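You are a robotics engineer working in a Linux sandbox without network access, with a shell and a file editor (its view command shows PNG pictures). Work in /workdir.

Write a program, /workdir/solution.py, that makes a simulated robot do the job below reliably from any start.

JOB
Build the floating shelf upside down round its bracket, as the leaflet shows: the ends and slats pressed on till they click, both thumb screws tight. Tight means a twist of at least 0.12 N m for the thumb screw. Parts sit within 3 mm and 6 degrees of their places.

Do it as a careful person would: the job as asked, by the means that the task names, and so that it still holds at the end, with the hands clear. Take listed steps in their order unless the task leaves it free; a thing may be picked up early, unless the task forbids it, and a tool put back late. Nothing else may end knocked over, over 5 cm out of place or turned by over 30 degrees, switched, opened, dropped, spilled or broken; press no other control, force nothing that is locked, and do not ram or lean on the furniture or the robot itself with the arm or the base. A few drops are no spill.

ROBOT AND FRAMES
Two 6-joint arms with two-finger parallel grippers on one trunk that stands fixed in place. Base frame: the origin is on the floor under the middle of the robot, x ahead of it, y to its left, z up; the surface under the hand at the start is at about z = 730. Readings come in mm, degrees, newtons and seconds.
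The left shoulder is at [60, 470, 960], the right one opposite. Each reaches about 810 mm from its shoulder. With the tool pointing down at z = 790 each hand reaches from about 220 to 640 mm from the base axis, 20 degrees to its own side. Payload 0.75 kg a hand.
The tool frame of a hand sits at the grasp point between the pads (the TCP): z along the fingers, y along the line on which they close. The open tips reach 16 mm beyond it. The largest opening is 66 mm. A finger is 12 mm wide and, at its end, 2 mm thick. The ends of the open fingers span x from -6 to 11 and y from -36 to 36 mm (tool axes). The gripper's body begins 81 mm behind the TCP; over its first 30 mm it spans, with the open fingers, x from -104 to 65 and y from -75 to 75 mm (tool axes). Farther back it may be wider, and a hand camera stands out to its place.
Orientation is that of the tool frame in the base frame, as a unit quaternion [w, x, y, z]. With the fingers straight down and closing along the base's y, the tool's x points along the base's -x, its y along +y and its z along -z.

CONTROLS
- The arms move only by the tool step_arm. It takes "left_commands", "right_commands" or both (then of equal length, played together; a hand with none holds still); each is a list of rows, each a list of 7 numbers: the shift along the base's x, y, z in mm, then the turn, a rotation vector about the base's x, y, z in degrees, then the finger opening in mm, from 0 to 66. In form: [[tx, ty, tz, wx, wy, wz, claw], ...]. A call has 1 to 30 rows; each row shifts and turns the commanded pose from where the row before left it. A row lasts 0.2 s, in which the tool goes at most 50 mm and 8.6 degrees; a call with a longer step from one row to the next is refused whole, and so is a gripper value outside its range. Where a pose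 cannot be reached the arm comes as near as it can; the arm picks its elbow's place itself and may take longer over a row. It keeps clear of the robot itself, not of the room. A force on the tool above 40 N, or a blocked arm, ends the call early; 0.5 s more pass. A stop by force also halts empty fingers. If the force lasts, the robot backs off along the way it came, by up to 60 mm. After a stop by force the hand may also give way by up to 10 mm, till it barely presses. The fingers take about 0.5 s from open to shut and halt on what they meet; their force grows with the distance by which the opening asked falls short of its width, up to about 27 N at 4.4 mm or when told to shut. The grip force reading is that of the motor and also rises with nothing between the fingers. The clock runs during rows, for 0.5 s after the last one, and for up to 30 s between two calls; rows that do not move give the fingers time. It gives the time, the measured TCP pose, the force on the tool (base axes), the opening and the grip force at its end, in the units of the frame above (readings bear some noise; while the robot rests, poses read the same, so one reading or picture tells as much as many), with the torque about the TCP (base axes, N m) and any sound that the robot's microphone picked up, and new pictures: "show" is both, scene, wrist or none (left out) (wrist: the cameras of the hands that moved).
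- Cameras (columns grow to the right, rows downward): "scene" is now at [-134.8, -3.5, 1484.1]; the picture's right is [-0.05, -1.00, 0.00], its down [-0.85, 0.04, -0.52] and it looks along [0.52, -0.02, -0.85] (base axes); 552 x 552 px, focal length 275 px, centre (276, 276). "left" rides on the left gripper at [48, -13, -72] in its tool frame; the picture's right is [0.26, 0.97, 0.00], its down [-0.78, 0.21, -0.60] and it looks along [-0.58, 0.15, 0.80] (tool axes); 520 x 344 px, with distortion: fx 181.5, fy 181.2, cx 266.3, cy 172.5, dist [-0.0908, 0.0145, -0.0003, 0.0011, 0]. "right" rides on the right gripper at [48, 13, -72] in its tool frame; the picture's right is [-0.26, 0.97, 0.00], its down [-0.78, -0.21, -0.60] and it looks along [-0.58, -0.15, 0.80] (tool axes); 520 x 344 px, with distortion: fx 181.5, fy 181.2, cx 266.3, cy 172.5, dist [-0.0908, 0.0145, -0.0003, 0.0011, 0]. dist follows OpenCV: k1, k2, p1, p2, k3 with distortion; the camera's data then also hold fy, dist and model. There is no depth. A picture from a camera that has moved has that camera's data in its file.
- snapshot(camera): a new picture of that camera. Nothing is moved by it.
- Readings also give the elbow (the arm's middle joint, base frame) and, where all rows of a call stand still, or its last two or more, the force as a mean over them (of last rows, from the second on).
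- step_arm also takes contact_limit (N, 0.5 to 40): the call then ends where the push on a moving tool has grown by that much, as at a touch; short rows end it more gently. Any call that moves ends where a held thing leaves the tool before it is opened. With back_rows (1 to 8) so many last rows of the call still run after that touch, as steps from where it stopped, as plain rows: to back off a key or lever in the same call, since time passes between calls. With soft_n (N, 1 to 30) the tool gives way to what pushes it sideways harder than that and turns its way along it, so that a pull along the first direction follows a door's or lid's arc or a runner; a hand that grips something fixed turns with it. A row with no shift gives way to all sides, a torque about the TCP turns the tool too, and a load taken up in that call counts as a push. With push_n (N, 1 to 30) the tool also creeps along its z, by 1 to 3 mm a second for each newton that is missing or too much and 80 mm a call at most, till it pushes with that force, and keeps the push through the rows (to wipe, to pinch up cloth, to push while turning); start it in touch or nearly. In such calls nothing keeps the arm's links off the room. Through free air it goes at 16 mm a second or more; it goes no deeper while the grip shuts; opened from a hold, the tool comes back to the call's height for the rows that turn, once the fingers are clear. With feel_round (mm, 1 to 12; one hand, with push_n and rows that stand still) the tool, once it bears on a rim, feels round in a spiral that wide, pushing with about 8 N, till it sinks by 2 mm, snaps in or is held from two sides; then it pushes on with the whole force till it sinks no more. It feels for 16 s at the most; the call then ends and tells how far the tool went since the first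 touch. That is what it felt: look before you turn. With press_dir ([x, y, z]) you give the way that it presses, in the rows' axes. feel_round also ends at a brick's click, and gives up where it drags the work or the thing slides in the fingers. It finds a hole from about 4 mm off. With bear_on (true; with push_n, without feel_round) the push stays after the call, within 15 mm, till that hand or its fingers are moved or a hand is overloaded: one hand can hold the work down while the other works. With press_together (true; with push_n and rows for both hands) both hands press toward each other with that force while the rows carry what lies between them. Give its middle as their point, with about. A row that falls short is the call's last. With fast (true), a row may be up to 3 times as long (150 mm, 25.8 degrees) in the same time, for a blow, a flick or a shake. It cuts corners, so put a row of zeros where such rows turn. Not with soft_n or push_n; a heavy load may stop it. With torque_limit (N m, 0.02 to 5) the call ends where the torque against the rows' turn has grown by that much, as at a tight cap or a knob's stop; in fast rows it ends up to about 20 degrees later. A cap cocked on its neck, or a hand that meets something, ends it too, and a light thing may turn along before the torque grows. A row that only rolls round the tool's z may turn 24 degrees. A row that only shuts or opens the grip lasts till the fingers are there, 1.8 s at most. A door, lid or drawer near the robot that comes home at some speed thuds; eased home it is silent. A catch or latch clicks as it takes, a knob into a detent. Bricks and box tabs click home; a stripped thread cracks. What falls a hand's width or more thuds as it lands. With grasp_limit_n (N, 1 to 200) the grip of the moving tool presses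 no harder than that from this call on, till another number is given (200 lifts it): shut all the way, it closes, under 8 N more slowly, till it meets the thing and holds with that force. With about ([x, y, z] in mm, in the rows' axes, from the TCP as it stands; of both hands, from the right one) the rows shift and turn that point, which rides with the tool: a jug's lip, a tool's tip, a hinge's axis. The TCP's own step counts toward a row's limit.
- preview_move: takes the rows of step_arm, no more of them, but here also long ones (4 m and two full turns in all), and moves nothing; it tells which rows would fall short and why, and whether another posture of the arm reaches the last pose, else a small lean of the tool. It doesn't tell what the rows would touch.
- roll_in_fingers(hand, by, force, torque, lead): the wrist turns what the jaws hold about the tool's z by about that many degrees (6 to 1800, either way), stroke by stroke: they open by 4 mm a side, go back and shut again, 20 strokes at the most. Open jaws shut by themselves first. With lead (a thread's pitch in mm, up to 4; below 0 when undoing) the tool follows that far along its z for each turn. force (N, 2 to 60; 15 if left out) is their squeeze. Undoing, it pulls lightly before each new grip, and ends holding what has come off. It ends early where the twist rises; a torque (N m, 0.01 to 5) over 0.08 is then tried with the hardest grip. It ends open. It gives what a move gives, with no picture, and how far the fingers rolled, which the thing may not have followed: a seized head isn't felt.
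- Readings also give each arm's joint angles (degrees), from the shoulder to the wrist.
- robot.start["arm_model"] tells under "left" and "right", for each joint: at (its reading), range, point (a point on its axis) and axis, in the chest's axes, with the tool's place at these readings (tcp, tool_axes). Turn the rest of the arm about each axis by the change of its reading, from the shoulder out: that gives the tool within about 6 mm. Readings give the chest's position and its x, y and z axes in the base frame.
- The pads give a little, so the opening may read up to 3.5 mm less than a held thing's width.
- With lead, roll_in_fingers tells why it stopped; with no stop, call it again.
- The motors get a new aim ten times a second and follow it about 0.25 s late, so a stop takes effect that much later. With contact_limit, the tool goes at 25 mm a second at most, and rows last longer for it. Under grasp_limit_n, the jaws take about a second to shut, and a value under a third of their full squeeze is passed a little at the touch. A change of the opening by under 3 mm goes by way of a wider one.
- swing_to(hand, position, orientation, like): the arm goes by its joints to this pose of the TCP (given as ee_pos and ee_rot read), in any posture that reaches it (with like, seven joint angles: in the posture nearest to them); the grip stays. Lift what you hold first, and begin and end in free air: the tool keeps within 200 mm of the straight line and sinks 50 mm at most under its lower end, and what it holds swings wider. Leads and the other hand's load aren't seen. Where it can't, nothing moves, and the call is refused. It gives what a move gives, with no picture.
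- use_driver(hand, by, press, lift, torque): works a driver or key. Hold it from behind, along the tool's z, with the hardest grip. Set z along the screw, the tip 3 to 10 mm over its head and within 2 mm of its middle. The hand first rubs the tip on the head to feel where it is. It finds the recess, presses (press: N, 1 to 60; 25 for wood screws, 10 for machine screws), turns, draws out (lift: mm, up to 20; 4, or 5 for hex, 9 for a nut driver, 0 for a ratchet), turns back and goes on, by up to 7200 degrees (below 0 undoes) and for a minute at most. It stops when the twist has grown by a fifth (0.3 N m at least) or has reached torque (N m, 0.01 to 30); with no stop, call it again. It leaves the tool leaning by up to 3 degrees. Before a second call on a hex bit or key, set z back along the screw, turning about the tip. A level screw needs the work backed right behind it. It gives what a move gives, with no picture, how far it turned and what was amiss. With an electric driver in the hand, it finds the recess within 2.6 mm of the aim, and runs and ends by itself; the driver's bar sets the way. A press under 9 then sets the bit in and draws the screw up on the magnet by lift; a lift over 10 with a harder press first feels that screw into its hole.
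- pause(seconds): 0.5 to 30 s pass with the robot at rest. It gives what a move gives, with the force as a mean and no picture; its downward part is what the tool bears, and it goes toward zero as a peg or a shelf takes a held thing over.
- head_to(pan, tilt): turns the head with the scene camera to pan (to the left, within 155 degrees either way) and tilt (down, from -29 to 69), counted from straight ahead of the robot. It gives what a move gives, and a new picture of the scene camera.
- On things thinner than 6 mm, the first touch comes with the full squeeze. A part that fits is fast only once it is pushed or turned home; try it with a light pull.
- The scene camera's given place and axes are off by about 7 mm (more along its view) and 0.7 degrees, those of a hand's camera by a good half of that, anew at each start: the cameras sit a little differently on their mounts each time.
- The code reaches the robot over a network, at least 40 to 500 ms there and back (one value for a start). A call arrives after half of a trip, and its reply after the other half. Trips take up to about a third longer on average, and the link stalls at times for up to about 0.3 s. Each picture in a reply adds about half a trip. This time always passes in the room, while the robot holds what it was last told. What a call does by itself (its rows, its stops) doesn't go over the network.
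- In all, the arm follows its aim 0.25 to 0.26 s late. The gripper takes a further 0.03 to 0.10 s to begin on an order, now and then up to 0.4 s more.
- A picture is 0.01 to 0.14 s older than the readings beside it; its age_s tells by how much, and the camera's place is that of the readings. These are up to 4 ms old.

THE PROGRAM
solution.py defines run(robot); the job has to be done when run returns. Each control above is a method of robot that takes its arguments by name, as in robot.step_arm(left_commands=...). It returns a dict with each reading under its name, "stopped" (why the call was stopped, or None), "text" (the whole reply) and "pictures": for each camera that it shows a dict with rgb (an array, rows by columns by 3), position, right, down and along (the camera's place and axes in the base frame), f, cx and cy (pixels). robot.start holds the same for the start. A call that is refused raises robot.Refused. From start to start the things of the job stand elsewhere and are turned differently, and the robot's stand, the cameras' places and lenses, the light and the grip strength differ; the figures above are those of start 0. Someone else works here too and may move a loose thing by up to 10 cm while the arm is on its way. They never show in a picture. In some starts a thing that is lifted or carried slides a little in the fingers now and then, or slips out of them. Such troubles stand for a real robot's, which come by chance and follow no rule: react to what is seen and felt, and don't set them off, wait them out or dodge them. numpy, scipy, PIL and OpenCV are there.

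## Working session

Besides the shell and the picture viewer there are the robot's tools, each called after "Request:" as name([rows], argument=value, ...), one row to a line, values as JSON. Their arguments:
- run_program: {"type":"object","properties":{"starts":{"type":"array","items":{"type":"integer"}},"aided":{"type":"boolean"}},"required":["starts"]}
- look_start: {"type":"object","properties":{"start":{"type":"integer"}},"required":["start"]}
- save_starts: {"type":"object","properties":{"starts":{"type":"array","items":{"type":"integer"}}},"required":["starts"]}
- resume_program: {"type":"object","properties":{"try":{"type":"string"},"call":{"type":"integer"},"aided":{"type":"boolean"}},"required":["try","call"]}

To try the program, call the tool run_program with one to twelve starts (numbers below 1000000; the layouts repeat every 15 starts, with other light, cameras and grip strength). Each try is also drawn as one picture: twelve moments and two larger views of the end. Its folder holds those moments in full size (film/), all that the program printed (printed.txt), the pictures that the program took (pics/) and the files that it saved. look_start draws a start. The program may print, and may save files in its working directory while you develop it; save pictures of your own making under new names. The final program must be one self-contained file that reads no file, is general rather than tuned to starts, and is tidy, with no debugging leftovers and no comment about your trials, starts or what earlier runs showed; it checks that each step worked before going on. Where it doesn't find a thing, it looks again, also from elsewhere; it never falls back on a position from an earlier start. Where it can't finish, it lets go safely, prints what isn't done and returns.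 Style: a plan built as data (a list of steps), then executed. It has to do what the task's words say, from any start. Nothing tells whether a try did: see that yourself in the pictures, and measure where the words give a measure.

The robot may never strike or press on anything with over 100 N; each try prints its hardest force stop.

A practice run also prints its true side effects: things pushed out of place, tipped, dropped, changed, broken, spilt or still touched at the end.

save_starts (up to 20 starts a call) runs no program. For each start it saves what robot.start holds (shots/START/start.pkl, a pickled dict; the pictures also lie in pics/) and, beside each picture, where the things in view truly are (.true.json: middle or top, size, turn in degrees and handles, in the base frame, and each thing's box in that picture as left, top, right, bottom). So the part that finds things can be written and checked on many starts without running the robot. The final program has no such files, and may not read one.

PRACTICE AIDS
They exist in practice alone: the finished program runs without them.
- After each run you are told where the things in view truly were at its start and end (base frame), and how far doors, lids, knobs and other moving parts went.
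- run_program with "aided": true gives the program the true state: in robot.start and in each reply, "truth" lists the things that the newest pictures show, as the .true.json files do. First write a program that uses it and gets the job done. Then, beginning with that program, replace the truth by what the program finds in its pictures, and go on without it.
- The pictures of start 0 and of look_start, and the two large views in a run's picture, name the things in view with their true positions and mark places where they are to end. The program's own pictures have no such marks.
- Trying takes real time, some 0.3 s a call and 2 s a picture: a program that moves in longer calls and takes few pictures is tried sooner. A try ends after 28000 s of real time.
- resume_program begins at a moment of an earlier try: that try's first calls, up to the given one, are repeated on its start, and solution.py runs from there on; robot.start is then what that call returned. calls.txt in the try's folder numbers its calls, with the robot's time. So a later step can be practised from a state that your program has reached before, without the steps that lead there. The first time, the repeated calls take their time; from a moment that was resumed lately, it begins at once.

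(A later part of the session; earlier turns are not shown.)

```bash
cd /workdir; cat src/k_seating.py
```

```text
# ---------------------------------------------------------------- seating parts on the panel

MOUTH = -51.5


class Seating:
    """Moves a held part near its seat on the panel, or on another base.

    Offsets are in the seat's axes, with x and y counted away from the arm's shoulder. Dips are the
    angles by which the far end and the far side of the part hang low.
    """

    def __init__(self, bench, arm, seat, base=None):
        self.bench, self.arm, self.part, self.seat, self.clicks = bench, arm, arm.held, seat, bench.clicks
        self.base = base or bench.panel
        way = outward(arm, self.place) @ self.place[:3, :3]
        self.signs, self.out = np.where(way < -1e-3, -1, 1), abs(way)
        self.signs[2] = 1
        self.side = np.cross(Z, self.out)

    @property
    def place(self):
        return self.base.pose @ self.seat

    @property
    def offset(self):
        return gap(self.place, self.part.pose)[:3] * self.signs

    @property
    def clicked(self):
        return self.bench.clicks > self.clicks

    def tool(self, offset, dips=(0, 0)):
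        angles = -self.signs[1] * dips[1], self.signs[0] * dips[0], 0
        return tool_for(self.arm, self.place @ twist(np.r_[self.signs * offset, angles]))

    def check(self, size=1.3):
        if self.base is self.bench.panel:
            return self.bench.check(self.arm, self.base, size)
        return self.bench.look(self.arm, {self.base: self.base.level_spread(2, 0.7)})

    def arrive(self, tool):
        travel(self.bench, self.arm, tool, 10)
        check_grip(self.part, self.check())

    def hover(self, offset, dips=(0, 0), above=32):
        """Comes down to an offset, with looks on the way."""
        slope = Z - 0.2 * self.out
        self.arrive(self.tool(offset + above * slope, dips))
        for height in (16, 7):
            self.arm.glide(self.tool(offset + height * slope, dips), 4)
            self.check()
        self.arm.glide(self.tool(offset, dips), 4)
        say('hover', offset, self.offset)

    def bear(self, spots, force, dips=(0, 0)):
        """Passes over some spots while bearing down. Tells how far the part sank."""
        height = self.offset[2]
        self.arm.through([self.tool(np.r_[spot[:2], height], dips) for spot in spots],
                         push=load(self.arm, -force * Z, self.part.pose[:3, 3]))
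        say(' bear', spots[-1][:2], force, (gap(self.place, self.part.pose) * np.r_[self.signs, 1, 1, 1]).round(1), tru(self.arm, self.part.name[:4]))
        return height - self.offset[2]

    def sweep(self, rim, dips, way, dither, back=2.2):
        """Creeps along a way with a low corner bearing on the rim, and levels the part as it sinks in."""
        along, share, sunk = -back, 1.0, self.bear([-back * way] * 3, 3, dips)
        for _ in range(20):
            inside = self.offset[2] < rim - 2.2
            share = max(0.0, share - 0.34 * inside)
            step = 0.8 * (sunk < 1 or share > 0)
            spots = [(along + step * k / 6) * way + np.sin(k * np.pi / 3) * dither for k in range(1, 7)]
            along, sunk = along + step, self.bear(spots, 3 + 1.5 * inside, np.multiply(dips, share))
            if self.clicked or along > 5 or (share == 0 and sunk < 1 and self.offset[2] < 2.5):
                break

    def leave(self, force=1.0, dips=(0, 0)):
        """Eases the load and lets go. Gives how far the part's corners are then from their places."""
        self.bear([self.offset] * 2, force, dips)
        let_go(self.bench, self.arm, self.base)
        self.part.fast = self.clicked
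        return self.inspect()

    def inspect(self, spread=None):
        """Looks for the part in its seat, and gives how far its corners are from their places."""
        part = self.part
        left = part.link.value
        part.put(self.place, self.base)
        self.check()
        view = self.bench.look(self.arm, {part: spread or (0.8, 0.4, 2, 0.3, 100 / part.shape.high[0], 0.3)})
        misses = carry(part.link.value, part.shape.corners) - carry(self.seat, part.shape.corners)
        say('FINAL', part.name, gap(self.seat, part.link.value), 'high', misses[:, 2].max(), agreement([view], part))
        if agreement([view], part)[0] < 0.48 and not part.fast:
            part.link.value = left
            part.lose()
            raise Trouble(f"the {part.name} is not seen in its place")
        return misses


def lowest(part, dips):
    """How far a part's low corner hangs under the middle of its foot."""
    return np.radians(dips) @ part.shape.high[:2]


def press(bench, point):
    """Presses on a point of the panel's axes with shut fingers. Tells whether a click was heard."""
    tools = np.array([shift(*point) @ turn(Z, way) @ turn(Y, lean) @ DOWN @ shift(-3.5, 0, -16.3)
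                      for way in range(0, 360, 15) for lean in (0, 10, -10, 20, -20)])
    costs = np.array([strain(arm, bench.panel.pose @ tools) + 30 * (1 + tools[:, 2, 2]) for arm in bench.arms])
    side, index = np.unravel_index(costs.argmin(), costs.shape)
    arm, clicks = bench.arms[side], bench.clicks
    park(bench, arm.other)
    travel(bench, arm, moved(bench.panel.pose @ tools[index], 40 * Z), 8)
    bench.check(arm, bench.panel)
    tool = bench.panel.pose @ tools[index]
    arm.grip(0)
    arm.glide(moved(tool, 4 * Z), 4)
    for force in (5, 9, 14, 20):
        if bench.clicks == clicks:
            arm.through([moved(tool, Z * (arm.pose - tool)[2, 3])] * 3, push=load(arm, -force * Z, carry(bench.panel.pose, point)))
            say('press', force, (arm.pose - tool)[:3, 3], tru(arm, 'slat'))
    arm.through([arm.pose] * 2)
    arm.glide(moved(arm.pose, 45 * Z), 6)
    arm.grip(FULL_OPENING)
    bench.check(arm, bench.panel)
    return bench.clicks > clicks


def seat_rib(job):
    rim = 5 + lowest(job.part, (3, 3))
    job.hover((rim + 3) * Z - 2.8 * job.out, (3, 3))
    job.sweep(rim, (3, 3), job.out, 2.5 * job.side)
    job.bear([job.offset + 1.0 * X] * 3, 5)
    job.part.misfit = job.leave()[:, 2].max() > 3
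    if job.part.misfit:
        raise Trouble("the rib rides on the rim of its groove")


def seat_spar(job):
    """Pecks till the spar's notches take the ribs, then slides it along them into theirs.

    It is never slid lengthwise while it bears on the ribs, for that would roll them over.
    """
    job.hover(np.array([0, -5, 35.0]))
    for tried, x in enumerate(np.resize([0, 0.7, -0.7, 0, 1.4, -1.4, 0.4, 2.1, -2.1], 27)):
        if tried:
            job.arm.glide(job.tool((x, -5, 42)), 4)
            if tried % 3 == 0:
                job.check()
            job.arm.glide(job.tool((x, -5, 35)), 3)
        stalls = 0
        while stalls < 2 and job.offset[2] > 25:
            stalls += job.bear([(x, -5)] * 2, 2.5 + stalls) < 1
        if job.offset[2] <= 25:
            break
    else:
        raise Trouble("the spar's notches did not take the ribs")
    for _ in range(8):
        if job.offset[2] < 15.5 or job.bear([(0, -4.5)] * 2, 4, (0, 2)) < 1:
            break
    job.sweep(14, (0, 2), Y, 0.8 * Y, 3.5)
    job.bear([(0, job.offset[1])] * 3, 6)
    if job.offset[2] > 6:
        raise Trouble("the ribs' notches did not take the spar")
    job.leave()


def seat_end(job):
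    rim = 6 + lowest(job.part, (1, 2))
    job.hover((rim + 3) * Z - 2.8 * job.out, (1, 2), 40)
    job.sweep(rim, (1, 2), job.out, 2.5 * job.side)
    job.bear([job.offset] * 3, 8)
    if not job.clicked and job.offset[2] > 4:
        raise Trouble("the end did not find its dowels")
    job.leave()


class Threading:
    """Moves the held bracket by the tips of its arms. The first is the one that the hand's camera sees."""

    def __init__(self, job):
        self.job, self.arm = job, job.arm
        self.tips = np.array([(50, y, 16) for y in sorted(ARMS, key=lambda y: y * job.part.grasp.pose[1, 0])])

    @property
    def reach(self):
        """How far each tip is past the mouth of its window."""
        return carry(inverse(self.job.place) @ self.job.part.pose, self.tips)[:, 0] - 50 - MOUTH

    def tool(self, depth, y=0.0, z=0.0, lag=0.0, rise=0.0):
        """Has the first tip so deep in its window, and the second behind and above it.

        Both tips point a little down, so an upper corner leads and is caught by a window that it passes.
        """
        swing = np.degrees([rise, 0, lag]) / (self.tips[1] - self.tips[0])[1] + np.interp(depth, (10, 20), (4, 2.5)) * Y
        first = self.tips[0] + (MOUTH + depth, y * np.sign(self.tips[0, 1]), z - 0.03 * max(depth, 0))
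        return tool_for(self.arm, self.job.place @ pose(rotation_of(swing), first) @ shift(*-self.tips[0]))

    def rub(self, start, end, count):
        """Goes from one set of the tool's measures to another, wagging from side to side."""
        for depth, y, *rest in np.linspace(start, end, count):
            self.arm.through([self.tool(depth, y + side, *rest) for side in (0.7, -0.7, 0)], push=np.zeros(6))

    def goes_in(self, tip, least, tool):
        self.arm.glide(tool, 1.5, push=np.zeros(6))
        self.job.check(2.5)
        say('bracket', tip, self.reach, gap(self.job.place, self.job.part.pose), tru(self.arm, 'bracket', 'panel'))
        return self.reach[tip] > least

    def first_tip(self, y):
        """Rubs the first tip up the spar's face. Tells whether it has found its window."""
        for depth, z in ((-9, 4), (-4, -3)):
            self.arm.glide(self.tool(depth, y - 2, z, 9, 2), 3)
            self.job.check()
        self.rub((1, y - 2, -3, 9, 2), (5, y + 1.2, 2, 9, 2), 9)
        return self.goes_in(0, 4, self.tool(8, y, 0, 9, 2))

    def second_tip(self, y, sweep):
        """Rubs the second tip up the spar's face, while the first stays in its window."""
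        self.arm.glide(self.tool(9, y, 0, 10, -sweep), 2, push=np.zeros(6))
        self.rub((10, y, 0, 6, -sweep), (10, y, 0, 3, sweep - 1), 2 * sweep + 1)
        return self.goes_in(1, 5.5, self.tool(13, y, 0, 3))

    def slides_home(self):
        for x in (-25, -17, -9, -3, 0, 0, 0, 0):
            if x or abs(self.job.offset[0]) > 0.7:
                self.arm.glide(self.tool(x - MOUTH), 2)
                self.job.check()
                say('slide', x, gap(self.job.place, self.job.part.pose), tru(self.arm, 'bracket', 'panel'))
            if self.reach.min() + MOUTH < x - 7:
                break
        return self.reach.min() + MOUTH > -3


def seat_bracket(job):
    """Feels for the spar's windows with one tip after the other, and slides the bracket in."""
    arm, bracket = job.arm, Threading(job)
    job.arrive(bracket.tool(-14, 0, 25, 9, 2))
    try:
        if not any(bracket.first_tip(y) and (bracket.second_tip(y, 5) or bracket.second_tip(-y, 7)) and bracket.slides_home()
                   for y in (0, 1, -1, 0.5, 2, -2)):
            raise Trouble("the bracket's arms did not go through the windows")
    except Trouble:
        if holds(arm, job.part.grasp.width):
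            arm.glide(bracket.tool(-12), 3)
        raise
    job.leave()


def seat_slat(job):
    dips = (0, -3.5)
    job.hover(np.array([0, -0.5, 8.0]), dips, 40)
    job.bear([(0, 0)] * 3, 2.5, dips)
    for radius in (1.2, 2.0, 2.8, 3.4, 1.0):
        if not job.clicked:
            job.bear(ring(0, 0, 0, radius, 8) - job.out, 3, dips)
    job.leave(2, dips)


def sink_screw(job, depth):
    """Feels for a hole with the screw's tip, in wider circles till it sinks, lowers it in and lets go."""
    arm, radii, radius = job.arm, iter((0.8, 1.5, 2.2, 2.9, 3.6, 4.3, 5, 3.2, 1.5)), 0
    job.hover(3 * Z, above=40)
    for _ in range(16):
        if job.bear(ring(0, 0, 0, radius, 6 + int(radius)), 1.5) < 0.8:
            radius = next(radii, None)
        if job.offset[2] < -4.5 or radius is None:
            break
    if job.offset[2] <= -2:
        arm.glide(job.tool(-8 * Z), 1.5)
        job.bench.look(arm)
    if job.offset[2] > -4.5:
        raise Trouble("the thumb screw did not find its hole")
    for z in (-13, -depth):
        arm.glide(job.tool(z * Z), 1.5)
    job.bear([(0, 0)] * 2, 1)
    let_go(job.bench, arm, job.base)
    job.seat = job.seat @ shift(z=-depth)
    job.inspect((0.3, 0.3, 3.5, 1, 1, 0))


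def seat_screw(job):
    sink_screw(job, THREAD_START + 2)


def stand_screw(bench, arm, place):
    """If a pose is that of a screw in a bush or in the block, stands the held screw there."""
    for hole in holes(bench):
        if norm((standing_in(hole) - place)[:2, 3]) < 8:
            seat = hole.place @ turn(Z, heading(inverse(standing_in(hole)) @ place))
            sink_screw(Seating(bench, arm, seat, hole.base), min(hole.depth + 2, BLOCK_DEPTH - 1))
            return True
    return False


# ---------------------------------------------------------------- tightening

STROKE, KNOB_OPENING = 160.0, 42.0
TIGHT, WRUNG = 0.13, (0.21, 0.19, 0.16)


class Winder:
    """Turns a thumb screw that stands in its bush, stroke by stroke, with the fingers straight down."""

    def __init__(self, bench, screw):
        self.bench, self.screw = bench, screw
        tools = np.array(alike(SCREW, screw.pose @ shift(z=37.5) @ DOWN))
        self.arm = min(bench.arms, key=lambda arm: strain(arm, tools).min())

    @property
    def depth(self):
        return (self.screw.seat - self.screw.link.value)[2, 3]

    def tool(self, roll, aside=0.0):
        joints = self.arm.joints_for(self.screw.pose @ shift(z=37.5) @ DOWN)
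        if np.isnan(joints).any():
            raise Trouble("no hand reaches the thumb screw")
        return self.arm.true_pose(np.r_[joints[:5], roll]) @ shift(-aside)

    def approach(self):
        arm = self.arm
        park(self.bench, arm.other)
        travel(self.bench, arm, moved(self.tool(-STROKE), 35 * Z), 8)
        self.measure(2.5)
        arm.opening = KNOB_OPENING
        arm.glide(moved(self.tool(-STROKE), 8 * Z), 4)

    def measure(self, spread):
        self.bench.check(self.arm, self.bench.panel)
        view = self.bench.look(self.arm, {self.screw: (0, 0, spread, 0, 0, 0)})
        say('depth', self.depth, agreement([view], self.screw), tru(self.arm, 'screw', 'panel'))

    def grip(self, aside=0.0, within=1.5):
        """Shuts the fingers on the knob, which may lie aside of the axis, where it fills more of the pads."""
        arm = self.arm
        self.measure(1)
        tool = self.tool(arm.joints[5], aside)
        if arm.miss(tool, 0) > within + 0.5:
            arm.go(tool, within, 3, lever=0, tries=6)
            arm.relax()
        say('grip', gap(tool, arm.pose))
        arm.grip(0)
        if not holds(arm, 22.4):
            raise Trouble("the fingers missed the thumb screw")

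    def stroke(self):
        """Turns the screw on, and tells whether the twist has risen to that of a tight screw."""
        arm = self.arm
        self.grip()
        try:
            arm.roll_to(STROKE, 20 if self.depth < THREAD_END - 2 else 8, torque_limit=TIGHT)
            resists = False
        except Trouble:
            resists = "torque" in str(arm.reply["stopped"])
        say('stroke', resists, arm.joints[5], arm.torque, arm.width)
        arm.grip(KNOB_OPENING)
        arm.roll_to(-STROKE)
        return resists

    def restart(self):
        """Lifts a screw that has dropped past the start of its thread, and lowers it upright."""
        self.grip()
        for depth in (THREAD_START - 5, THREAD_START + 2):
            self.screw.link.value = self.screw.seat @ shift(z=-depth)
            self.arm.glide(self.tool(self.arm.joints[5]), 1.5, rest=1)
        self.arm.grip(KNOB_OPENING)
        self.arm.relax()
        self.measure(3)

    def wring(self):
        """A stop by torque winds back, so the last turn runs on till the pads slip. Gives its twist."""
        arm = self.arm
        self.grip(3.5, 1.0)
        arm.roll_to(arm.aim[5] + 20, 2)
        reached = abs(arm.torque[2]) * holds(arm, 22.4)
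        say('finish', reached, arm.torque, arm.width)
        arm.grip(KNOB_OPENING)
        arm.roll_to(-STROKE)
        return reached


def tighten(bench, step):
    winder, idle = Winder(bench, bench.part_in(step.seat)), 0
    winder.approach()
    if winder.depth > THREAD_END - 2 and not winder.screw.turned:
        winder.restart()
    for _ in range(20):
        winder.screw.turned = True
        if winder.stroke():
            winder.measure(1)
            winder.screw.fast = winder.depth > THREAD_END - 2 and any(winder.wring() > least for least in WRUNG)
        idle = idle + 1 if winder.depth > THREAD_END - 1 else 0
        if winder.screw.fast or idle > 5:
            break
    winder.arm.glide(moved(winder.arm.pose, 45 * Z), 6)
    winder.arm.grip(FULL_OPENING)
    if not winder.screw.fast:
        winder.screw.turned = False
        raise Trouble("the thumb screw did not get tight")
```

```bash
cd /workdir; cat src/h_planning.py
```

```text
# ---------------------------------------------------------------- grasps, reach and room

LEAFLET_X = 262.0
TRUNK = Shape([(-300, 183, -900, 900, 762, 832)] + [(-100, 175, y - 100, y + 100, 832, 1000) for y in (-470, 470)])


def finger_points():
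    """Points on a finger's skin, in the finger's own axes."""
    points = []
    for back in (0, 2, 4, 7, 10, 14, 19, 25, 32, 40, 49, 59):
        for share in np.linspace(0, 1, 4 + back // 10):
            x = -1.5 - 0.36 * back + share * (10 + 0.56 * back)
            outer = 2 + (0.22 + 0.22 * share) * back
            points += [(x, 16.3 - back, out) for out in np.linspace(0.08 * back, outer, 2 + back // 14)]
    return np.array(points)


def box_points(box, spacing):
    ticks = [np.linspace(low, high, int((high - low) / spacing) + 2) for low, high in zip(box[::2], box[1::2])]
    points = np.array(list(itertools.product(*ticks)))
    return points[(np.isclose(points, box[::2]) | np.isclose(points, box[1::2])).any(1)]


FINGER_POINTS = finger_points()
HAND_BOXES = [(-104, 62, -25, 25, -136, -100), (-20, 18, -75, 75, -115, -73), (18, 66, -30, 30, -100, -62)]
HAND_POINTS = np.concatenate([box_points(box, 14) for box in HAND_BOXES])
HAND_SHAPE = Shape([(-104, 65, -75, 75, -125, -81), (30, 68, -34, 34, -81, -62)])
HAND_ZONE = Shape([np.add(box, (-12, 12) * 3) for box in (*HAND_BOXES, (-20, 20, -35, 35, -75, 16))])
IN_THE_AIR = np.array([pose(matrix, (380, 0, 950)) for matrix in Rotation.random(2500, random_state=0).as_matrix()])
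STAND_OFF, CAMERA = 130.0, (48, 0, -72)
BRUSHING, MAKESHIFT = 20.0, 6.0


def hand_points(opening):
    return np.concatenate([carry(finger_pose(side, opening), FINGER_POINTS) for side in (-1, 1)] + [HAND_POINTS])


OPEN_HAND = hand_points(FULL_OPENING)


class Grasp:
    """A pose of the tool in a part's axes, the width that it holds, and how unwelcome it is."""

    def __init__(self, place, width, cost, droop=0.0, within=2.0):
        self.pose, self.width, self.cost, self.droop, self.within = place, width, cost, droop, within


def grasps(closing, width, spots, approach, angles, **traits):
    """Grasps at some spots (x, y, z, cost), coming from a fan of directions round the closing axis."""
    result = []
    for (*spot, cost), angle, side in itertools.product(spots, angles, (1, -1)):
        along = rotation_of(closing * angle) @ approach
        axes = np.stack([np.cross(closing * side, along), closing * side, along], 1)
        result.append(Grasp(pose(axes, spot) @ inverse(PINCH), width, cost + (angle / 30) ** 2, **traits))
    return result


def flat_grasps(shape, closing, width, spots, angles):
    """Grasps at some spots (x, z, cost) of a part that lies on either side."""
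    return [grasp for side in (1, -1) for grasp in grasps(
        closing, width, [(x, side * (deep - shape.high[1]), z, cost + deep / 4) for x, z, cost in spots for deep in (8, 10)],
        -side * Y, angles)]


def knob_grasps(closing):
    """Grasps of a screw's knob. Those cost more in which the knob hides the shank from the hand's camera."""
    result = grasps(closing, 22.4, [(0, 0, 27.5, 0), (0, 0, 30, 1), (0, 0, 24.5, 2)], -Z, fan(15, 28, 38, 48))
    for grasp in result:
        aside = np.degrees(np.arccos(unit(carry(grasp.pose, CAMERA))[2]))
        grasp.cost += np.interp(aside, (24, 33), (2.5, 0))
    return result


def fan(*angles):
    return [0, *(side * angle for angle in angles for side in (-1, 1))]


FAN, FLAT_FAN = fan(10, 18, 25, 30, 35), fan(12, 24, 34)
GRASPS = {
    RIB: grasps(Y, 12, [(x, 0, z, z > 25) for x in (-19, 19) for z in (22, 28)] + [(-36, 0, 24, 3), (36, 0, 24, 3)], -Z, FAN)
    + flat_grasps(RIB, Z, 37, [(x, 18.5, abs(x) / 40) for x in (-26, -14, 14, 26)], FLAT_FAN)
    + flat_grasps(RIB, X, 41.5, [(x, z, 1) for x in (-27.25, 27.25) for z in (32, 35)], FLAT_FAN),
    END: grasps(Y, 14, [(x, 0, z, z > 20) for x in (-22, 22) for z in (18, 24)] + [(-42, 0, 20, 3), (42, 0, 20, 3)], -Z, FAN)
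    + flat_grasps(END, Z, 32, [(x, 16, 0) for x in (-14, 14)], FLAT_FAN),
    SPAR: grasps(Y, 12, [(x, 0, z, abs(x) / 30 + (z > 20)) for x in (-85, -30, 30, 85) for z in (18, 24)], -Z, FAN)
    + flat_grasps(SPAR, Z, 32, [(x, 16, abs(x) / 40) for x in (-85, -30, 30, 85)], FLAT_FAN)
    + flat_grasps(SPAR, X, 46.8, [(x, z, 3) for x in (-30, 30) for z in (3, 7)], FLAT_FAN),
    BRACKET: grasps(X, 4, [(-48, y, 17, abs(y) / 15) for y in (-20, 20)], -Z, FAN, droop=0.6),
    SLAT: grasps(Y, 55, [(x, 0, 8.5, abs(x) / 20) for x in (-30, 0, 30)], -Z, FAN[:5], droop=0.3, within=1.2)
    + grasps(Y, 55, [(x, 0, 7.5, abs(x) / 10) for x in (-90, -60, 60, 90)], -Z, FAN[:5], droop=0.3, within=1.2)
    + flat_grasps(SLAT, Z, 6, [(x, 3, 0) for x in (-60, 60)], FLAT_FAN),
    SCREW: [grasp for closing in ring(0, 0, 0, 1, 24)[:12]
            for grasp in knob_grasps(closing) + grasps(closing, 5, [(0, 0, 9, 0)], Z, fan(18, 33, 48, 68, 90))],
    PANEL: grasps(X, 8, [(56, y, 36, abs(y) / 100) for y in range(-150, 151, 50)], -Z, FAN)
    + grasps(Y, 47.3, [(x, y, z, 2) for x in (-36, 0) for y in (-30, 30) for z in (12.5, 13.8)], -Z, FAN),
}
GRASPS[DRILLED] = GRASPS[SLAT]


def alike(shape, place):
    """The poses in which a shape looks the same as in this one."""
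    return [place @ turn(Z, angle) for angle in range(0, 360, {SCREW: 30, BRACKET: 360}.get(shape, 180))]


def strain(arm, tool):
    """How near a pose, or each of a stack, is to the limits of an arm: infinite beyond them."""
    joints = arm.joints_for(tool)
    cost = (np.maximum(75 - joints[..., 2], 0) / 22) ** 2 + (np.maximum(40 - joints[..., 4], 0) / 15) ** 2
    return np.where(((joints > EASY_LOW) & (joints < EASY_HIGH)).all(-1), cost, np.inf)


def room(bench, points, *apart):
    """How far some points stay from the table, the robot, the leaflet and the things on the bench."""
    result = min(points[:, 2].min() - TABLE_Z, TRUNK.clearance(carry(inverse(bench.trunk), points)).min())
    if bench.board.found:
        result = min(result, LEAFLET_X - carry(inverse(bench.board.pose), points)[:, 0].max())
    points = points[points[:, 2] < TABLE_Z + 130]
    for body in bench.bodies if len(points) else ():
        if body not in apart and not isinstance(getattr(body, "on", None), Arm):
            result = min(result, body.shape.clearance(carry(inverse(body.pose), points)).min())
    return result


def off_trunk(bench, tool):
    """How far a hand that comes down to a pose stays from the robot, which takes its fingers to be open."""
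    points = carry(inverse(bench.trunk) @ tool, OPEN_HAND)
    return min(TRUNK.clearance(points + height * (Z - 0.1 * X)).min() for height in (0, 30, 65))


def opening_for(bench, tool, width, body, *apart):
    """The opening that leaves the most room between the fingers, a body and all else, and that room."""
    choices = []
    for opening in np.unique(np.minimum(width + np.array([5, 8, 11, 15]), FULL_OPENING)):
        points = carry(tool, hand_points(opening))
        own = body.shape.clearance(carry(inverse(body.pose), points)).min()
        choices.append((opening, min(room(bench, points, *apart), own) if own > 0.3 else -9))
    return max(choices, key=lambda choice: np.ceil(2 * choice[1]) + choice[0] / 100)


class Stop:
    """A pose at which a part is to be taken or left, and what each grasp costs each arm there."""

    def __init__(self, bench, part, place, seat=False, lift=0.0):
        self.bench, self.part, self.place, self.lift, self.rooms = bench, part, place, lift, {}
        self.apart = [part]
        self.tools = place @ np.array([grasp.pose for grasp in GRASPS[part.shape]])
        self.costs = np.array([strain(arm, self.tools) * (1 if seat else 0.5) for arm in bench.arms])
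        self.costs += [BRUSHING * (seat and grasp.cost >= MAKESHIFT) for grasp in GRASPS[part.shape]]
        self.costs[:, tilt(self.tools) < 127] = np.inf
        for leg in bench.failed_legs:
            if leg.start.part.shape is part.shape:
                unlike = norm((self.tools - place @ leg.grasp.pose)[:, :3, :3].reshape(-1, 9))
                self.costs[bench.arms.index(leg.arm)] += 0.5 * np.exp(-(unlike / 0.4) ** 2)

    def extra(self, _, index):
        """What a grasp costs besides, for lack of room. As a last resort a finger may brush something."""
        if index not in self.rooms:
            width = GRASPS[self.part.shape][index].width
            tool = moved(self.tools[index], Z * self.lift)
            body = Body(self.part.shape, [Link(moved(self.place, Z * self.lift))])
            clear = off_trunk(self.bench, tool)
            shut = room(self.bench, carry(tool, hand_points(width)), *self.apart)
            free = min(clear, shut, opening_for(self.bench, tool, width, body, *self.apart)[1]) if clear > 0.3 else -9
            self.rooms[index] = np.inf if free < -2.5 else 2 / free if free > 0.3 else BRUSHING - 4 * free
        return self.rooms[index]


def hands_apart(still, width, moving, opening):
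    """How far a hand that comes to a pose along its fingers stays from one that holds still."""
    points = np.concatenate([carry(inverse(still) @ moving @ shift(z=-back), hand_points(opening)) for back in (0, 25)])
    fingers = min(FINGER.clearance(carry(inverse(finger_pose(side, width)), points)).min() for side in (-1, 1))
    return min(fingers, HAND_SHAPE.clearance(points).min() - 18)


class Passing:
    """Stands for a stop at which one hand takes a part that it then passes to the other, turned over."""

    def __init__(self, stop):
        self.stop, self.bench, self.part, self.place, self.ways = stop, stop.bench, stop.part, stop.place, {}
        self.givers = [list(itertools.islice(ranked(stop, side), 12)) for side in (1, 0)]
        self.costs = np.array([np.full(len(stop.tools), givers[0][0] + 4 if givers else np.inf) for givers in self.givers])

    def extra(self, side, index):
        if (side, index) not in self.ways:
            taker, taken, best = self.bench.arms[side], GRASPS[self.part.shape][index], (np.inf,)
            for cost, given in self.givers[side]:
                cost -= self.givers[side][0][0]
                if cost < best[0] and given.pose[:3, 2] @ taken.pose[:3, 2] < 0.1:
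                    apart = min(hands_apart(a.pose, a.width, b.pose, b.width + 16) for a, b in ((given, taken), (taken, given)))
                    if apart > 4 and cost + 12 / apart < best[0]:
                        awkward, place = meeting_place((taker.other, given), (taker, taken))
                        best = min(best, (cost + 12 / apart + awkward, given, place), key=lambda way: way[0])
            self.ways[side, index] = best
        return self.ways[side, index][0]


def meeting_place(*holds):
    """The cost and the pose of a part in the air where both arms hold it most easily, each from its side."""
    middle = np.mean([(grasp.pose @ PINCH)[:3, 3] for _, grasp in holds], 0)
    places, costs = IN_THE_AIR @ shift(*-middle), 0
    for arm, grasp in holds:
        tools = places @ grasp.pose
        costs = costs + 0.5 * strain(arm, tools) + 0.1 * strain(arm, tools @ shift(z=-STAND_OFF))
        costs = costs + 2 * (1 + tools[:, 1, 2] * SIDES[arm.hand]) + (abs(arm.joints_for(tools)[:, 3]) / 120) ** 4
    best = np.nan_to_num(costs, nan=np.inf, posinf=np.inf).argmin()
    return np.nan_to_num(costs[best], nan=np.inf, posinf=np.inf), places[best]


def ranked(stop, side):
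    """The grasps that an arm can use at a stop, each with its cost, roughly the best first."""
    choices = GRASPS[stop.part.shape]
    costs = stop.costs[side] + [grasp.cost for grasp in choices]
    usable = [k for k in np.argsort(costs)[:np.isfinite(costs).sum()] if np.isfinite(stop.extra(side, k))]
    return sorted(((costs[k] + stop.extra(side, k), choices[k]) for k in usable), key=lambda choice: choice[0])


Leg = collections.namedtuple("Leg", "cost arm grasp start goal", defaults=(None,) * 4)


def cheapest(legs):
    return min(legs, key=lambda leg: leg.cost, default=Leg(np.inf))


def best_leg(start, goal, limit=np.inf):
    """The best arm and grasp with which to carry a part from one stop to another."""
    choices = GRASPS[start.part.shape]
    costs, best = start.costs + goal.costs + [grasp.cost for grasp in choices], Leg(np.inf)
    for side, index in zip(*np.unravel_index(np.argsort(costs, None), costs.shape)):
        cost = costs[side, index]
        if cost >= min(best.cost, limit):
            break
        for stop in (start, goal):
            cost += stop.extra(side, index) if cost < min(best.cost, limit) else 0
        if cost < min(best.cost, limit):
            best = Leg(cost, start.bench.arms[side], choices[index], start, goal)
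    return best


Hole = collections.namedtuple("Hole", "base place depth")


def holes(bench):
    """The holes of the block and the bushes of the seated slat in which no screw stands."""
    slats = [part for part in bench.parts if part.shape is DRILLED and part.fast]
    every = [Hole(bench.panel, slat.link.value @ shift(x, 0, 6), THREAD_START) for slat in slats for x in ARMS]
    every += [Hole(bench.block, shift(*at), BLOCK_DEPTH) for at in BLOCK_HOLES]
    screws = [part for part in bench.parts if part.shape is SCREW and not isinstance(part.on, Arm)]
    return [hole for hole in every if all(norm((standing_in(hole) - part.pose)[:2, 3]) > 18 for part in screws)]


def standing_in(hole):
    return hole.base.pose @ hole.place @ shift(z=-hole.depth)


def resting_places(bench, part):
    """Upright poses in which a part may be left: a screw in a hole, and the bracket on its rail."""
    board = bench.board.pose
    if part.shape is SCREW:
        return np.array([place for hole in holes(bench) for place in alike(SCREW, standing_in(hole))]).reshape(-1, 4, 4)
    if part.shape is BRACKET:
        return board @ np.array([shift(x, y) for x in (-104, -98) for y in range(-45, 46, 9)])
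    headings = np.array([turn(Z, angle) for angle in range(0, 360, 15)])
    places = np.array([shift(x, y) for x in range(-160, 161, 16) for y in range(-384, 385, 16)])[:, None] @ headings
    reach = abs(places[..., :2, :2] @ part.shape.corners[:, :2].T + places[..., :2, 3:]).max(-1)
    return board @ places[(reach < (172, 397)).all(-1)]


def free_spots(bench, part, keep_out):
    """Poses in which a part may be left with room round it, each with a cost for being tight."""
    places, upright = resting_places(bench, part), part.shape not in (SCREW, BRACKET)
    places = places[bench.random.permutation(len(places))[:8000]]
    rim = box_points((*np.c_[part.shape.low, part.shape.high][:2].ravel(), 4, 16), 14) if upright else part.shape.points[::3]
    points = places[:, None, :3, 3] + rim @ places[:, :3, :3].transpose(0, 2, 1)
    obstacles = [other for other in bench.parts if other is not part and (part.shape is not SCREW or other in bench.loose())]
    obstacles += keep_out + [Body(Shape(RAILS), bench.board.chain), bench.block] * upright
    free = np.full(len(places), 60.0)
    for body in obstacles:
        free = np.minimum(free, body.shape.clearance(carry(inverse(body.pose), points.reshape(-1, 3))).reshape(-1, len(rim)).min(1))
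    return [(25 / left, place) for left, place in zip(free, places) if left > (7 if upright else 1.5)]


def best_detour(start, keep_out, onward=()):
    """The best leg to a free spot. Its cost includes that of going on from there to one of some stops."""
    bench, part, options = start.bench, start.part, []
    own = np.array([grasp.cost for grasp in GRASPS[part.shape]])
    for cost, place in free_spots(bench, part, keep_out)[:1200]:
        stop, cost = Stop(bench, part, place), cost + norm(place[:3, 3] - start.place[:3, 3]) / 300
        later = min(((stop.costs + goal.costs + own).min() for goal in onward), default=0)
        options.append((cost + later + (start.costs + stop.costs + own).min(), cost, stop))
    best = Leg(np.inf)
    for tried, (least, cost, stop) in enumerate(sorted(options, key=lambda option: option[0])):
        if least >= best.cost - 0.5 or (tried > 50 and best.arm) or tried > 400:
            break
        leg = best_leg(start, stop, best.cost - cost)
        if leg.arm:
            cost += leg.cost
            cost += cheapest(best_leg(stop, goal, best.cost - cost) for goal in onward).cost if onward else 0
            best = cheapest([best, leg._replace(cost=cost)])
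    return best


def travel(bench, arm, target, within=4.0):
    """Takes an arm through free air to a pose, in the lowest arc that clears everything."""
    goal = arm.joints_for(target)
    if np.isnan(goal).any():
        raise Trouble(f"the {arm.hand} arm does not reach")
    points = hand_points(max(arm.width, arm.opening))[::3]
    if arm.held:
        points = np.r_[points, carry(arm.held.link.value, arm.held.shape.points[::4])]
    least = min(room(bench, carry(arm.pose, points)) - 2, room(bench, carry(target, points)) - 2, 18)
    shares = np.linspace(0, 1, 61)[:, None]
    for rise in (0, 3, 6, 10, 15, 22):
        along = ((shares - 0.12) / 0.76).clip(0, 1) if rise else shares
        arc = np.minimum(np.minimum(shares, 1 - shares) / 0.12, 1)
        path = arm.joints + (goal - arm.joints) * along - arc * (0, rise, 0, 0, -rise, 0)
        tools = [arm.true_pose(joints) for joints in path]
        if room(bench, np.concatenate([carry(tool, points) for tool in tools[2:-2:2]])) > least:
            break
    steps = np.array([gap(a, b) for a, b in zip(tools, tools[1:])])
    way = np.r_[0, np.cumsum(np.maximum(norm(steps[:, :3]) / (30 if arm.held else 42), norm(steps[:, 3:]) / 8))]
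    count = int(way[-1] + 2)
    ticks = np.interp(np.arange(1, count + 1), [0, 1, count - 1, count], [0, 0.5, count - 1.5, count - 1])
    rows = np.array([np.interp(ticks * way[-1] / (count - 1), way, column) for column in path.T]).T
    arm.follow(list(rows), rest=1)
    arm.go(target, within)


def park(bench, arm):
    place = shift(270, 500 * SIDES[arm.hand], 960) @ DOWN
    if arm.miss(place) > 60:
        travel(bench, arm, place, 30)
```

```bash
cd /workdir; cat src/j_handling.py src/i2_looking.py
```

```text
# ---------------------------------------------------------------- taking, carrying and leaving parts

EASY_LEG, DETOUR_COST = 7.0, 1.5


def outward(arm, place):
    """The level direction from an arm's shoulder to a pose. Joints have the least play that way."""
    return unit((place[:3, 3] - shoulder(arm.hand)) * (1, 1, 0))


def load(arm, force, point):
    """The force and torque at the tool that make a force at some point."""
    return np.r_[force, np.cross(point - arm.pose[:3, 3], force)]


def tool_for(arm, place):
    return place @ inverse(arm.held.link.value)


def holds(arm, width):
    return abs(arm.width + 1.2 - width) < min(2.5, width / 2)


def take_hold(arm, part, grasp, refuge):
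    part.put(part.pose, arm)
    arm.held, part.grasp, part.refuge, part.misfit = part, grasp, refuge, False
    part.square_to_pads()


def pick(bench, arm, part, grasp):
    """Shuts the fingers on a part, after a look from the side and two on the way down."""
    park(bench, arm.other)
    look_from(bench, arm, part.middle, not_along(part.length))
    bench.check(arm, part, 3)
    away = Z - 0.2 * outward(arm, part.pose)
    travel(bench, arm, moved(part.pose @ grasp.pose, 65 * away), 12)
    bench.check(arm, part, 0.7)
    arm.opening = opening_for(bench, part.pose @ grasp.pose, grasp.width, part, part)[0]
    arm.glide(moved(part.pose @ grasp.pose, 30 * Z + 2 * away), rest=1)
    bench.check(arm, part, 0.5)
    target = part.pose @ grasp.pose
    for height in (18, 6, 0):
        arm.glide(moved(target, height * Z), 5)
    arm.go(target, grasp.within, 4, tries=6)
    say('at', part.name, gap(target, arm.pose))
    arm.grip(0)
    say('width', arm.width, arm.squeeze)
    if not holds(arm, grasp.width):
        let_go(bench, arm)
        raise Trouble(f"the fingers missed the {part.name}")
    take_hold(arm, part, grasp, part.pose)


def let_go(bench, arm, on=None):
    """Opens the fingers no wider than they need, draws them off, and only then opens them wide."""
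    part, arm.held = arm.held, None
    if part is bench.panel:
        part.put(shift(*part.pose[:2, 3], BOARD_Z) @ turn(Z, heading(part.pose)))
    elif part:
        part.put(part.pose, on)
    arm.grip(opening_for(bench, arm.pose, arm.width + 1.2, part, part)[0] if part else arm.width + 10)
    arm.glide(moved(arm.pose, 45 * Z), 6)
    arm.grip(FULL_OPENING)


def lift(bench, arm):
    arm.glide(moved(arm.pose, 60 * Z), 8, rest=1)
    return bench.look(arm)


def check_grip(part, view):
    """Gives up a hold in which a part has swung or slid far. Setting it down brings it back."""
    share, count = agreement([view], part)
    if share < 0.35 and count > 80:
        part.link.value = inverse(part.grasp.pose)
        raise Trouble(f"the {part.name} has shifted in the fingers")


def hand_over(bench, taker, grasp, place, refuge):
    """Has the other hand hold its part at a pose in the air, and takes it from there."""
    giver, part = taker.other, taker.other.held
    travel(bench, giver, tool_for(giver, place), 8)
    bench.look(giver)
    taker.opening = FULL_OPENING
    travel(bench, taker, part.pose @ grasp.pose @ shift(z=-STAND_OFF), 12)
    for back, size in ((70, 4), (35, 2), (18, 1.2)):
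        taker.glide(part.pose @ grasp.pose @ shift(z=-back), 8, rest=1)
        view = bench.look(taker, {part: seen_from(grasp.pose @ PINCH, np.repeat([size, 0.6 * size], 3))})
        taker.opening = min(grasp.width + 16, FULL_OPENING) if back < 70 else FULL_OPENING
    if agreement([view], part)[0] < 0.4:
        raise Trouble(f"the {part.name} is not seen well in the {giver.hand} hand")
    target = part.pose @ grasp.pose
    taker.glide(target, 4)
    taker.go(target, 2, 4)
    say('at', part.name, gap(target, taker.pose))
    taker.grip(0)
    if not holds(taker, grasp.width):
        raise Trouble(f"the {taker.hand} hand missed the {part.name}")
    giver.held = None
    take_hold(taker, part, grasp, refuge)
    giver.grip(opening_for(bench, giver.pose, giver.width + 1.2, part, part)[0])
    giver.glide(giver.pose @ shift(z=-STAND_OFF), 8)
    park(bench, giver)
    bench.look(taker)


def set_out(bench, leg):
    """Gets a part off the bench and into the hand of a leg."""
    part, arm, grasp, bench.leg = leg.start.part, leg.arm, leg.grasp, leg
    say('LEG', part.name, leg.cost, arm.hand, type(leg.start).__name__, gap(np.eye(4), grasp.pose).round(), leg.goal.place[:3, 3], heading(leg.goal.place))
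    if isinstance(leg.start, Passing):
        _, given, place = leg.start.ways[bench.arms.index(arm), GRASPS[part.shape].index(grasp)]
        pick(bench, arm.other, part, given)
        check_grip(part, lift(bench, arm.other))
        hand_over(bench, arm, grasp, place, leg.goal.place)
    else:
        pick(bench, arm, part, grasp)
        check_grip(part, lift(bench, arm))


def put_down(bench, arm, place):
    """Sets the held part down lightly, and looks where it has come to lie."""
    part, away = arm.held, Z - 0.15 * outward(arm, place)
    if part.shape is SCREW and stand_screw(bench, arm, place):
        return
    travel(bench, arm, tool_for(arm, moved(place, 50 * away)), 12)
    for height in (25, 10, 3):
        bench.look(arm)
        arm.glide(tool_for(arm, moved(place, height * away)), 5)
    for _ in range(3):
        height = part.pose[2, 3] - place[2, 3]
        arm.through([tool_for(arm, moved(place, height * Z))] * 2, push=load(arm, -2 * Z, part.middle))
        if part.pose[2, 3] - place[2, 3] > height - 0.8:
            break
    aside = (part.pose - place)[:3, 3] * (1, 1, 0)
    let_go(bench, arm)
    part.put(moved(place, aside))
    bench.check(arm, part, 1.8)


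def starts_of(bench, part):
    """The ways to get hold of a part: as it lies, or else by way of the other hand."""
    start = Stop(bench, part, part.pose)
    yield start
    yield Passing(start)


def in_zone(part, zone):
    return any(body.shape.clearance(carry(inverse(body.pose) @ part.pose, part.shape.points)).min() < 0 for body in zone)


def way_out(bench, part, zone):
    """A leg that takes a part to a free spot outside a zone, which is a list of bodies."""
    return next((leg for start in starts_of(bench, part) if (leg := best_detour(start, zone)).arm), None)


def move(bench, leg):
    set_out(bench, leg)
    put_down(bench, leg.arm, leg.goal.place)
    if leg.cost > 2 * BRUSHING:
        confirm_panel(bench)


def carry_off(bench, part, zone):
    if not (leg := way_out(bench, part, zone)):
        raise Trouble(f"there is no other place for the {part.name}")
    move(bench, leg)


def clear(bench, zone, parts):
    for part in parts:
        if in_zone(part, zone):
            carry_off(bench, part, zone)


def make_room(bench, part):
    """Carries off the loose things that keep the hands from a part. Tells whether there were any."""
    alone, others = Stop(bench, part, part.pose), [other for other in bench.loose() if other is not part]
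    alone.apart = alone.apart + others
    for _, grasp in sorted(ranked(alone, 0) + ranked(alone, 1), key=lambda choice: choice[0])[:10]:
        zone = [Body(HAND_ZONE, [Link(part.pose @ grasp.pose)])]
        if any(in_zone(other, zone) for other in others):
            clear(bench, zone, others)
            return True
    return False


def best_route(bench, parts, goals):
    """The first leg of the best way to one of some stops: straight, by a free spot, or from hand to hand."""
    for starts in zip(*[starts_of(bench, part) for part in parts]):
        leg = Leg(np.inf)
        if isinstance(starts[0], Stop) or parts[0].shape is SCREW:
            for start, goal in itertools.product(starts, goals):
                leg = cheapest([leg, best_leg(start, goal, leg.cost)])
        if leg.cost > EASY_LEG:
            detour = cheapest(best_detour(start, [], goals) for start in starts)
            leg = cheapest([leg, detour._replace(cost=detour.cost + DETOUR_COST)])
        if leg.arm:
            return leg
    return Leg(np.inf)


def fetch(bench, name, seat, lift_by=0.0):
    """Gets a loose part into a hand that reaches its seat. Gives the arm, and the seat turned to suit."""
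    for _ in range(5):
        parts = bench.loose(name)
        seats, zone = alike(parts[0].shape, seat), [Body(parts[0].shape.surround(8), [bench.panel.link, Link(seat)])]
        clear(bench, zone, [part for part in bench.loose() if part.name != name])
        first = [part for part in parts if in_zone(part, zone)] or [part for part in parts if tilt(part.pose) > 60]
        for group in (first[:1], parts):
            goals = [Stop(bench, (group or parts)[0], bench.panel.pose @ each, True, lift_by) for each in seats]
            if (leg := best_route(bench, group, goals)).arm:
                break
        else:
            if any(make_room(bench, part) for part in parts):
                continue
            for part in parts:
                part.lose()
            raise Trouble(f"no hand can bring the {name} to its place")
        set_out(bench, leg)
        if leg.goal in goals:
            if leg.cost > BRUSHING:
                confirm_panel(bench, leg.arm.other)
            return leg.arm, seats[goals.index(leg.goal)]
        put_down(bench, leg.arm, leg.goal.place)
    raise Trouble(f"the {name} did not get to its place")


def drag(bench, target):
    """Slides the panel over the board toward a pose."""
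    panel = bench.panel
    leg = best_leg(Stop(bench, panel, panel.pose), Stop(bench, panel, target, lift=80))
    if leg.arm is None:
        raise Trouble("no hand can slide the panel")
    arm, bench.leg = leg.arm, leg
    pick(bench, arm, panel, leg.grasp)
    goal = tool_for(arm, target)
    goal[2, 3] = arm.pose[2, 3]
    arm.glide(goal, 5, rest=2)
    arm.glide(moved(goal, (goal - arm.pose)[:3, 3] * (0.7, 0.7, 0)), 2, rest=2)
    let_go(bench, arm)
    bench.check(arm, panel, 3)
# ---------------------------------------------------------------- where to look from

STATIONS = [*itertools.product((-170, 160), (-300, -90, 140, 340), [20]), *((-10, y, 20) for y in range(-390, 420, 200))]


def look_from(bench, arm, point, dislike, distance=200.0, slope=50.0, ahead=48.0):
    """Takes a hand to where its camera sees a point, and tells whether the arm reaches any such place.

    Dislike gives a cost for each level direction of view. The line of sight falls at about that slope,
    and lies that many degrees ahead of the fingers.
    """
    azimuths, slopes = np.array(list(itertools.product(range(0, 360, 15), range(40, 100, 10)))).T
    tools = np.array([turn(Z, a) @ turn(Y, s + ahead - 90) @ DOWN for a, s in zip(azimuths, slopes)])
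    tools[:, :3, 3] = point - tools[:, :3, :3] @ (arm.mount.value[:3, 3] + distance * rotation_of(-ahead * Y) @ Z)
    directions = np.c_[np.cos(np.radians(azimuths)), np.sin(np.radians(azimuths)), 0 * azimuths]
    costs = (0.3 * strain(arm, tools) + dislike(directions) + ((slopes - slope) / 25) ** 2
             + np.nan_to_num(norm(arm.joints_for(tools) - arm.joints)) / 200)
    for k in np.argsort(costs)[:np.isfinite(costs).sum()]:
        points = carry(tools[k], OPEN_HAND)
        if room(bench, points) > 20 and points[:, 2].min() > BOARD_Z + 55:
            park(bench, arm.other)
            arm.opening = FULL_OPENING
            travel(bench, arm, tools[k], 15)
            return True
    return False


def not_along(direction):
    """Dislikes looking along a direction."""
    return lambda directions: 4 * (directions @ direction) ** 2


def toward(direction):
    """Likes looking in a direction."""
    return lambda directions: -3 * directions @ direction


def arm_near(bench, point):
    return bench.left if point[1] > 0 else bench.right


def find_board(bench):
    """Finds the board and the panel with the head's camera, which is turned elsewhere if it fails."""
    board, panel = bench.board, bench.panel
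    board.found = False
    for arm in bench.arms:
        park(bench, arm)
        arm.pin_command()
    if panel.found:
        bench.left.call("head_to", pan=bench.random.uniform(-20, 20), tilt=bench.random.uniform(50, 65))
    picture = bench.robot.snapshot(camera="scene")["pictures"]["scene"]
    view = View(picture, [Link(camera_reading(picture))], [])
    chart = Chart([view], (150, 900, -800, 800), 4)
    anywhere = np.ones(chart.grid.shape[:2], bool)
    panel.put(chart.matches(PANEL, shift(z=BOARD_Z), range(0, 360, 2), anywhere, 1)[0][1])
    under = (abs(chart.grid - panel.pose[:2, 3]) < (150, 250)).all(-1)
    board.put(chart.matches(STOCKED, shift(z=BOARD_Z), range(-25, 26), under, 1)[0][1])
    view.bodies = [Body(STOCKED, board.chain), panel]
    Fit([view], None, {body.link: (4, 4, 0, 0, 0, 1) for body in (board, panel)}).seek().refine()
    say('scene', board.pose[:3, 3], heading(board.pose), panel.pose[:3, 3], agreement([view], panel))
    if agreement([view], panel)[0] < 0.5:
        raise Trouble("the head's camera does not show the panel")


def calibrate(bench, arm):
    """Has a hand find its camera's place, and then its own from three pictures of the panel."""
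    side, shots, board, panel = SIDES[arm.hand], [], bench.board, bench.panel
    for way, aside in ((-side * Y, 60), (unit(X - side * Y), 130), (X, 60)):
        point = carry(panel.pose, (-40, aside * side, 0)) + bench.random.uniform(-15, 15, 3)
        if look_from(bench, arm, point, toward(way), 250, 60, 30):
            if not shots:
                bench.calibrate_camera(arm)
            shots.append((arm.joints, arm.link, bench.view(arm)))
    before = board.link.value, panel.link.value
    for order in itertools.permutations(shots):
        arm.forget()
        board.link.value, panel.link.value = before
        for arm.joints, arm.link, view in order:
            arm.link.value = arm.true_pose(arm.joints)
            bench.look(arm, {board: board.level_spread(3, 0.7)}, view)
        arm.read(arm.reply)
        if min((agreement([view], panel)[0] for *_, view in shots), default=0) > 0.55:
            return
    raise Trouble(f"the {arm.hand} hand's pictures do not fit the panel")


def get_bearings(bench):
    """Finds the board and the panel, and how wrong each arm's readings are."""
    find_board(bench)
    for arm in bench.arms:
        calibrate(bench, arm)
    bench.block.put(bench.board.pose @ BLOCK_PLACE)
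    bench.surveyed = True


def overview(bench):
    """Pictures from above the whole board, never twice from the same places."""
    views, stations = [], carry(bench.board.pose, STATIONS + bench.random.uniform(-20, 20, np.shape(STATIONS)))
    for arm in sorted(bench.arms, key=lambda arm: abs(arm.pose[1, 3])):
        points = [point for point in stations if arm_near(bench, point) is arm]
        while points:
            point = points.pop(np.argmin(norm(points - arm.pose[:3, 3])))
            if look_from(bench, arm, point, not_along(Y), 260, 75, 15):
                views.append(bench.look(arm))
    bench.block.put(bench.board.pose @ BLOCK_PLACE)
    Fit(views, [bench.block], {bench.block.link: bench.block.level_spread(3, 1)}).seek().refine()
    say('block', gap(bench.board.pose @ BLOCK_PLACE, bench.block.pose), agreement(views, bench.block))
    return views


def close_ups(bench, point, distance, arm=None):
    """Pictures of a point from three sides."""
    arm, ways = arm or arm_near(bench, point), ring(0, 0, 0, 1, 3) @ rotation_of(Z * bench.random.uniform(0, 120))
    return [bench.look(arm) for way in ways if look_from(bench, arm, point, toward(way), distance, 55, 27)]


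def confirm_panel(bench, arm=None):
    """Looks the panel over after a knock. A push along its length hardly shows, so such pushes are tried out."""
    panel, shape, views = bench.panel, assembly(bench), close_ups(bench, bench.panel.middle, 260, arm)
    for view in views:
        view.bodies = [body for body in view.bodies if panel.link not in body.chain]
    trials = [Part(panel.name, shape, panel.pose @ shift(y=y)) for y in range(-120, 121, 20)]
    scores = [try_out(views, trial, (6, 2)) - norm((trial.pose - panel.pose)[:3, 3]) / 1500 for trial in trials] if views else []
    say('confirm', np.round(scores, 2))
    bench.knocked = False
    if max(scores, default=1) < 0.35:
        panel.lose()
        raise Trouble("the panel is not where it was")
    if scores:
        panel.put(trials[np.argmax(scores)].pose)


def search(bench, views, area):
    """Takes up the missing parts that some views show, after a closer look where they leave a doubt."""
    for name, point in find_parts(bench, views, area) if views else ():
        if bench.missing(name) and all(norm(part.middle - point) > 20 for part in bench.loose(name)):
            views = close_ups(bench, point, 180 if name == "thumb screw" else 230)
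            if views and name == "thumb screw":
                find_screw(bench, views, point)
            elif views:
                find_parts(bench, views, around(point, 220))


def find_missing(bench):
    """Looks for each missing part round the place where it was last seen, and then all over the bench."""
    for part in bench.missing():
        if not part.found and part.seen_before:
            point = np.r_[part.middle[:2], BOARD_Z + 15]
            search(bench, close_ups(bench, point, 270), around(point, 260))
    if bench.missing():
        search(bench, overview(bench), surveyed_area(bench))
    bench.searches = bench.searches + 1 if bench.missing() else 0
    if bench.missing():
        raise Trouble("not found: " + ", ".join(part.name for part in bench.missing()))
```

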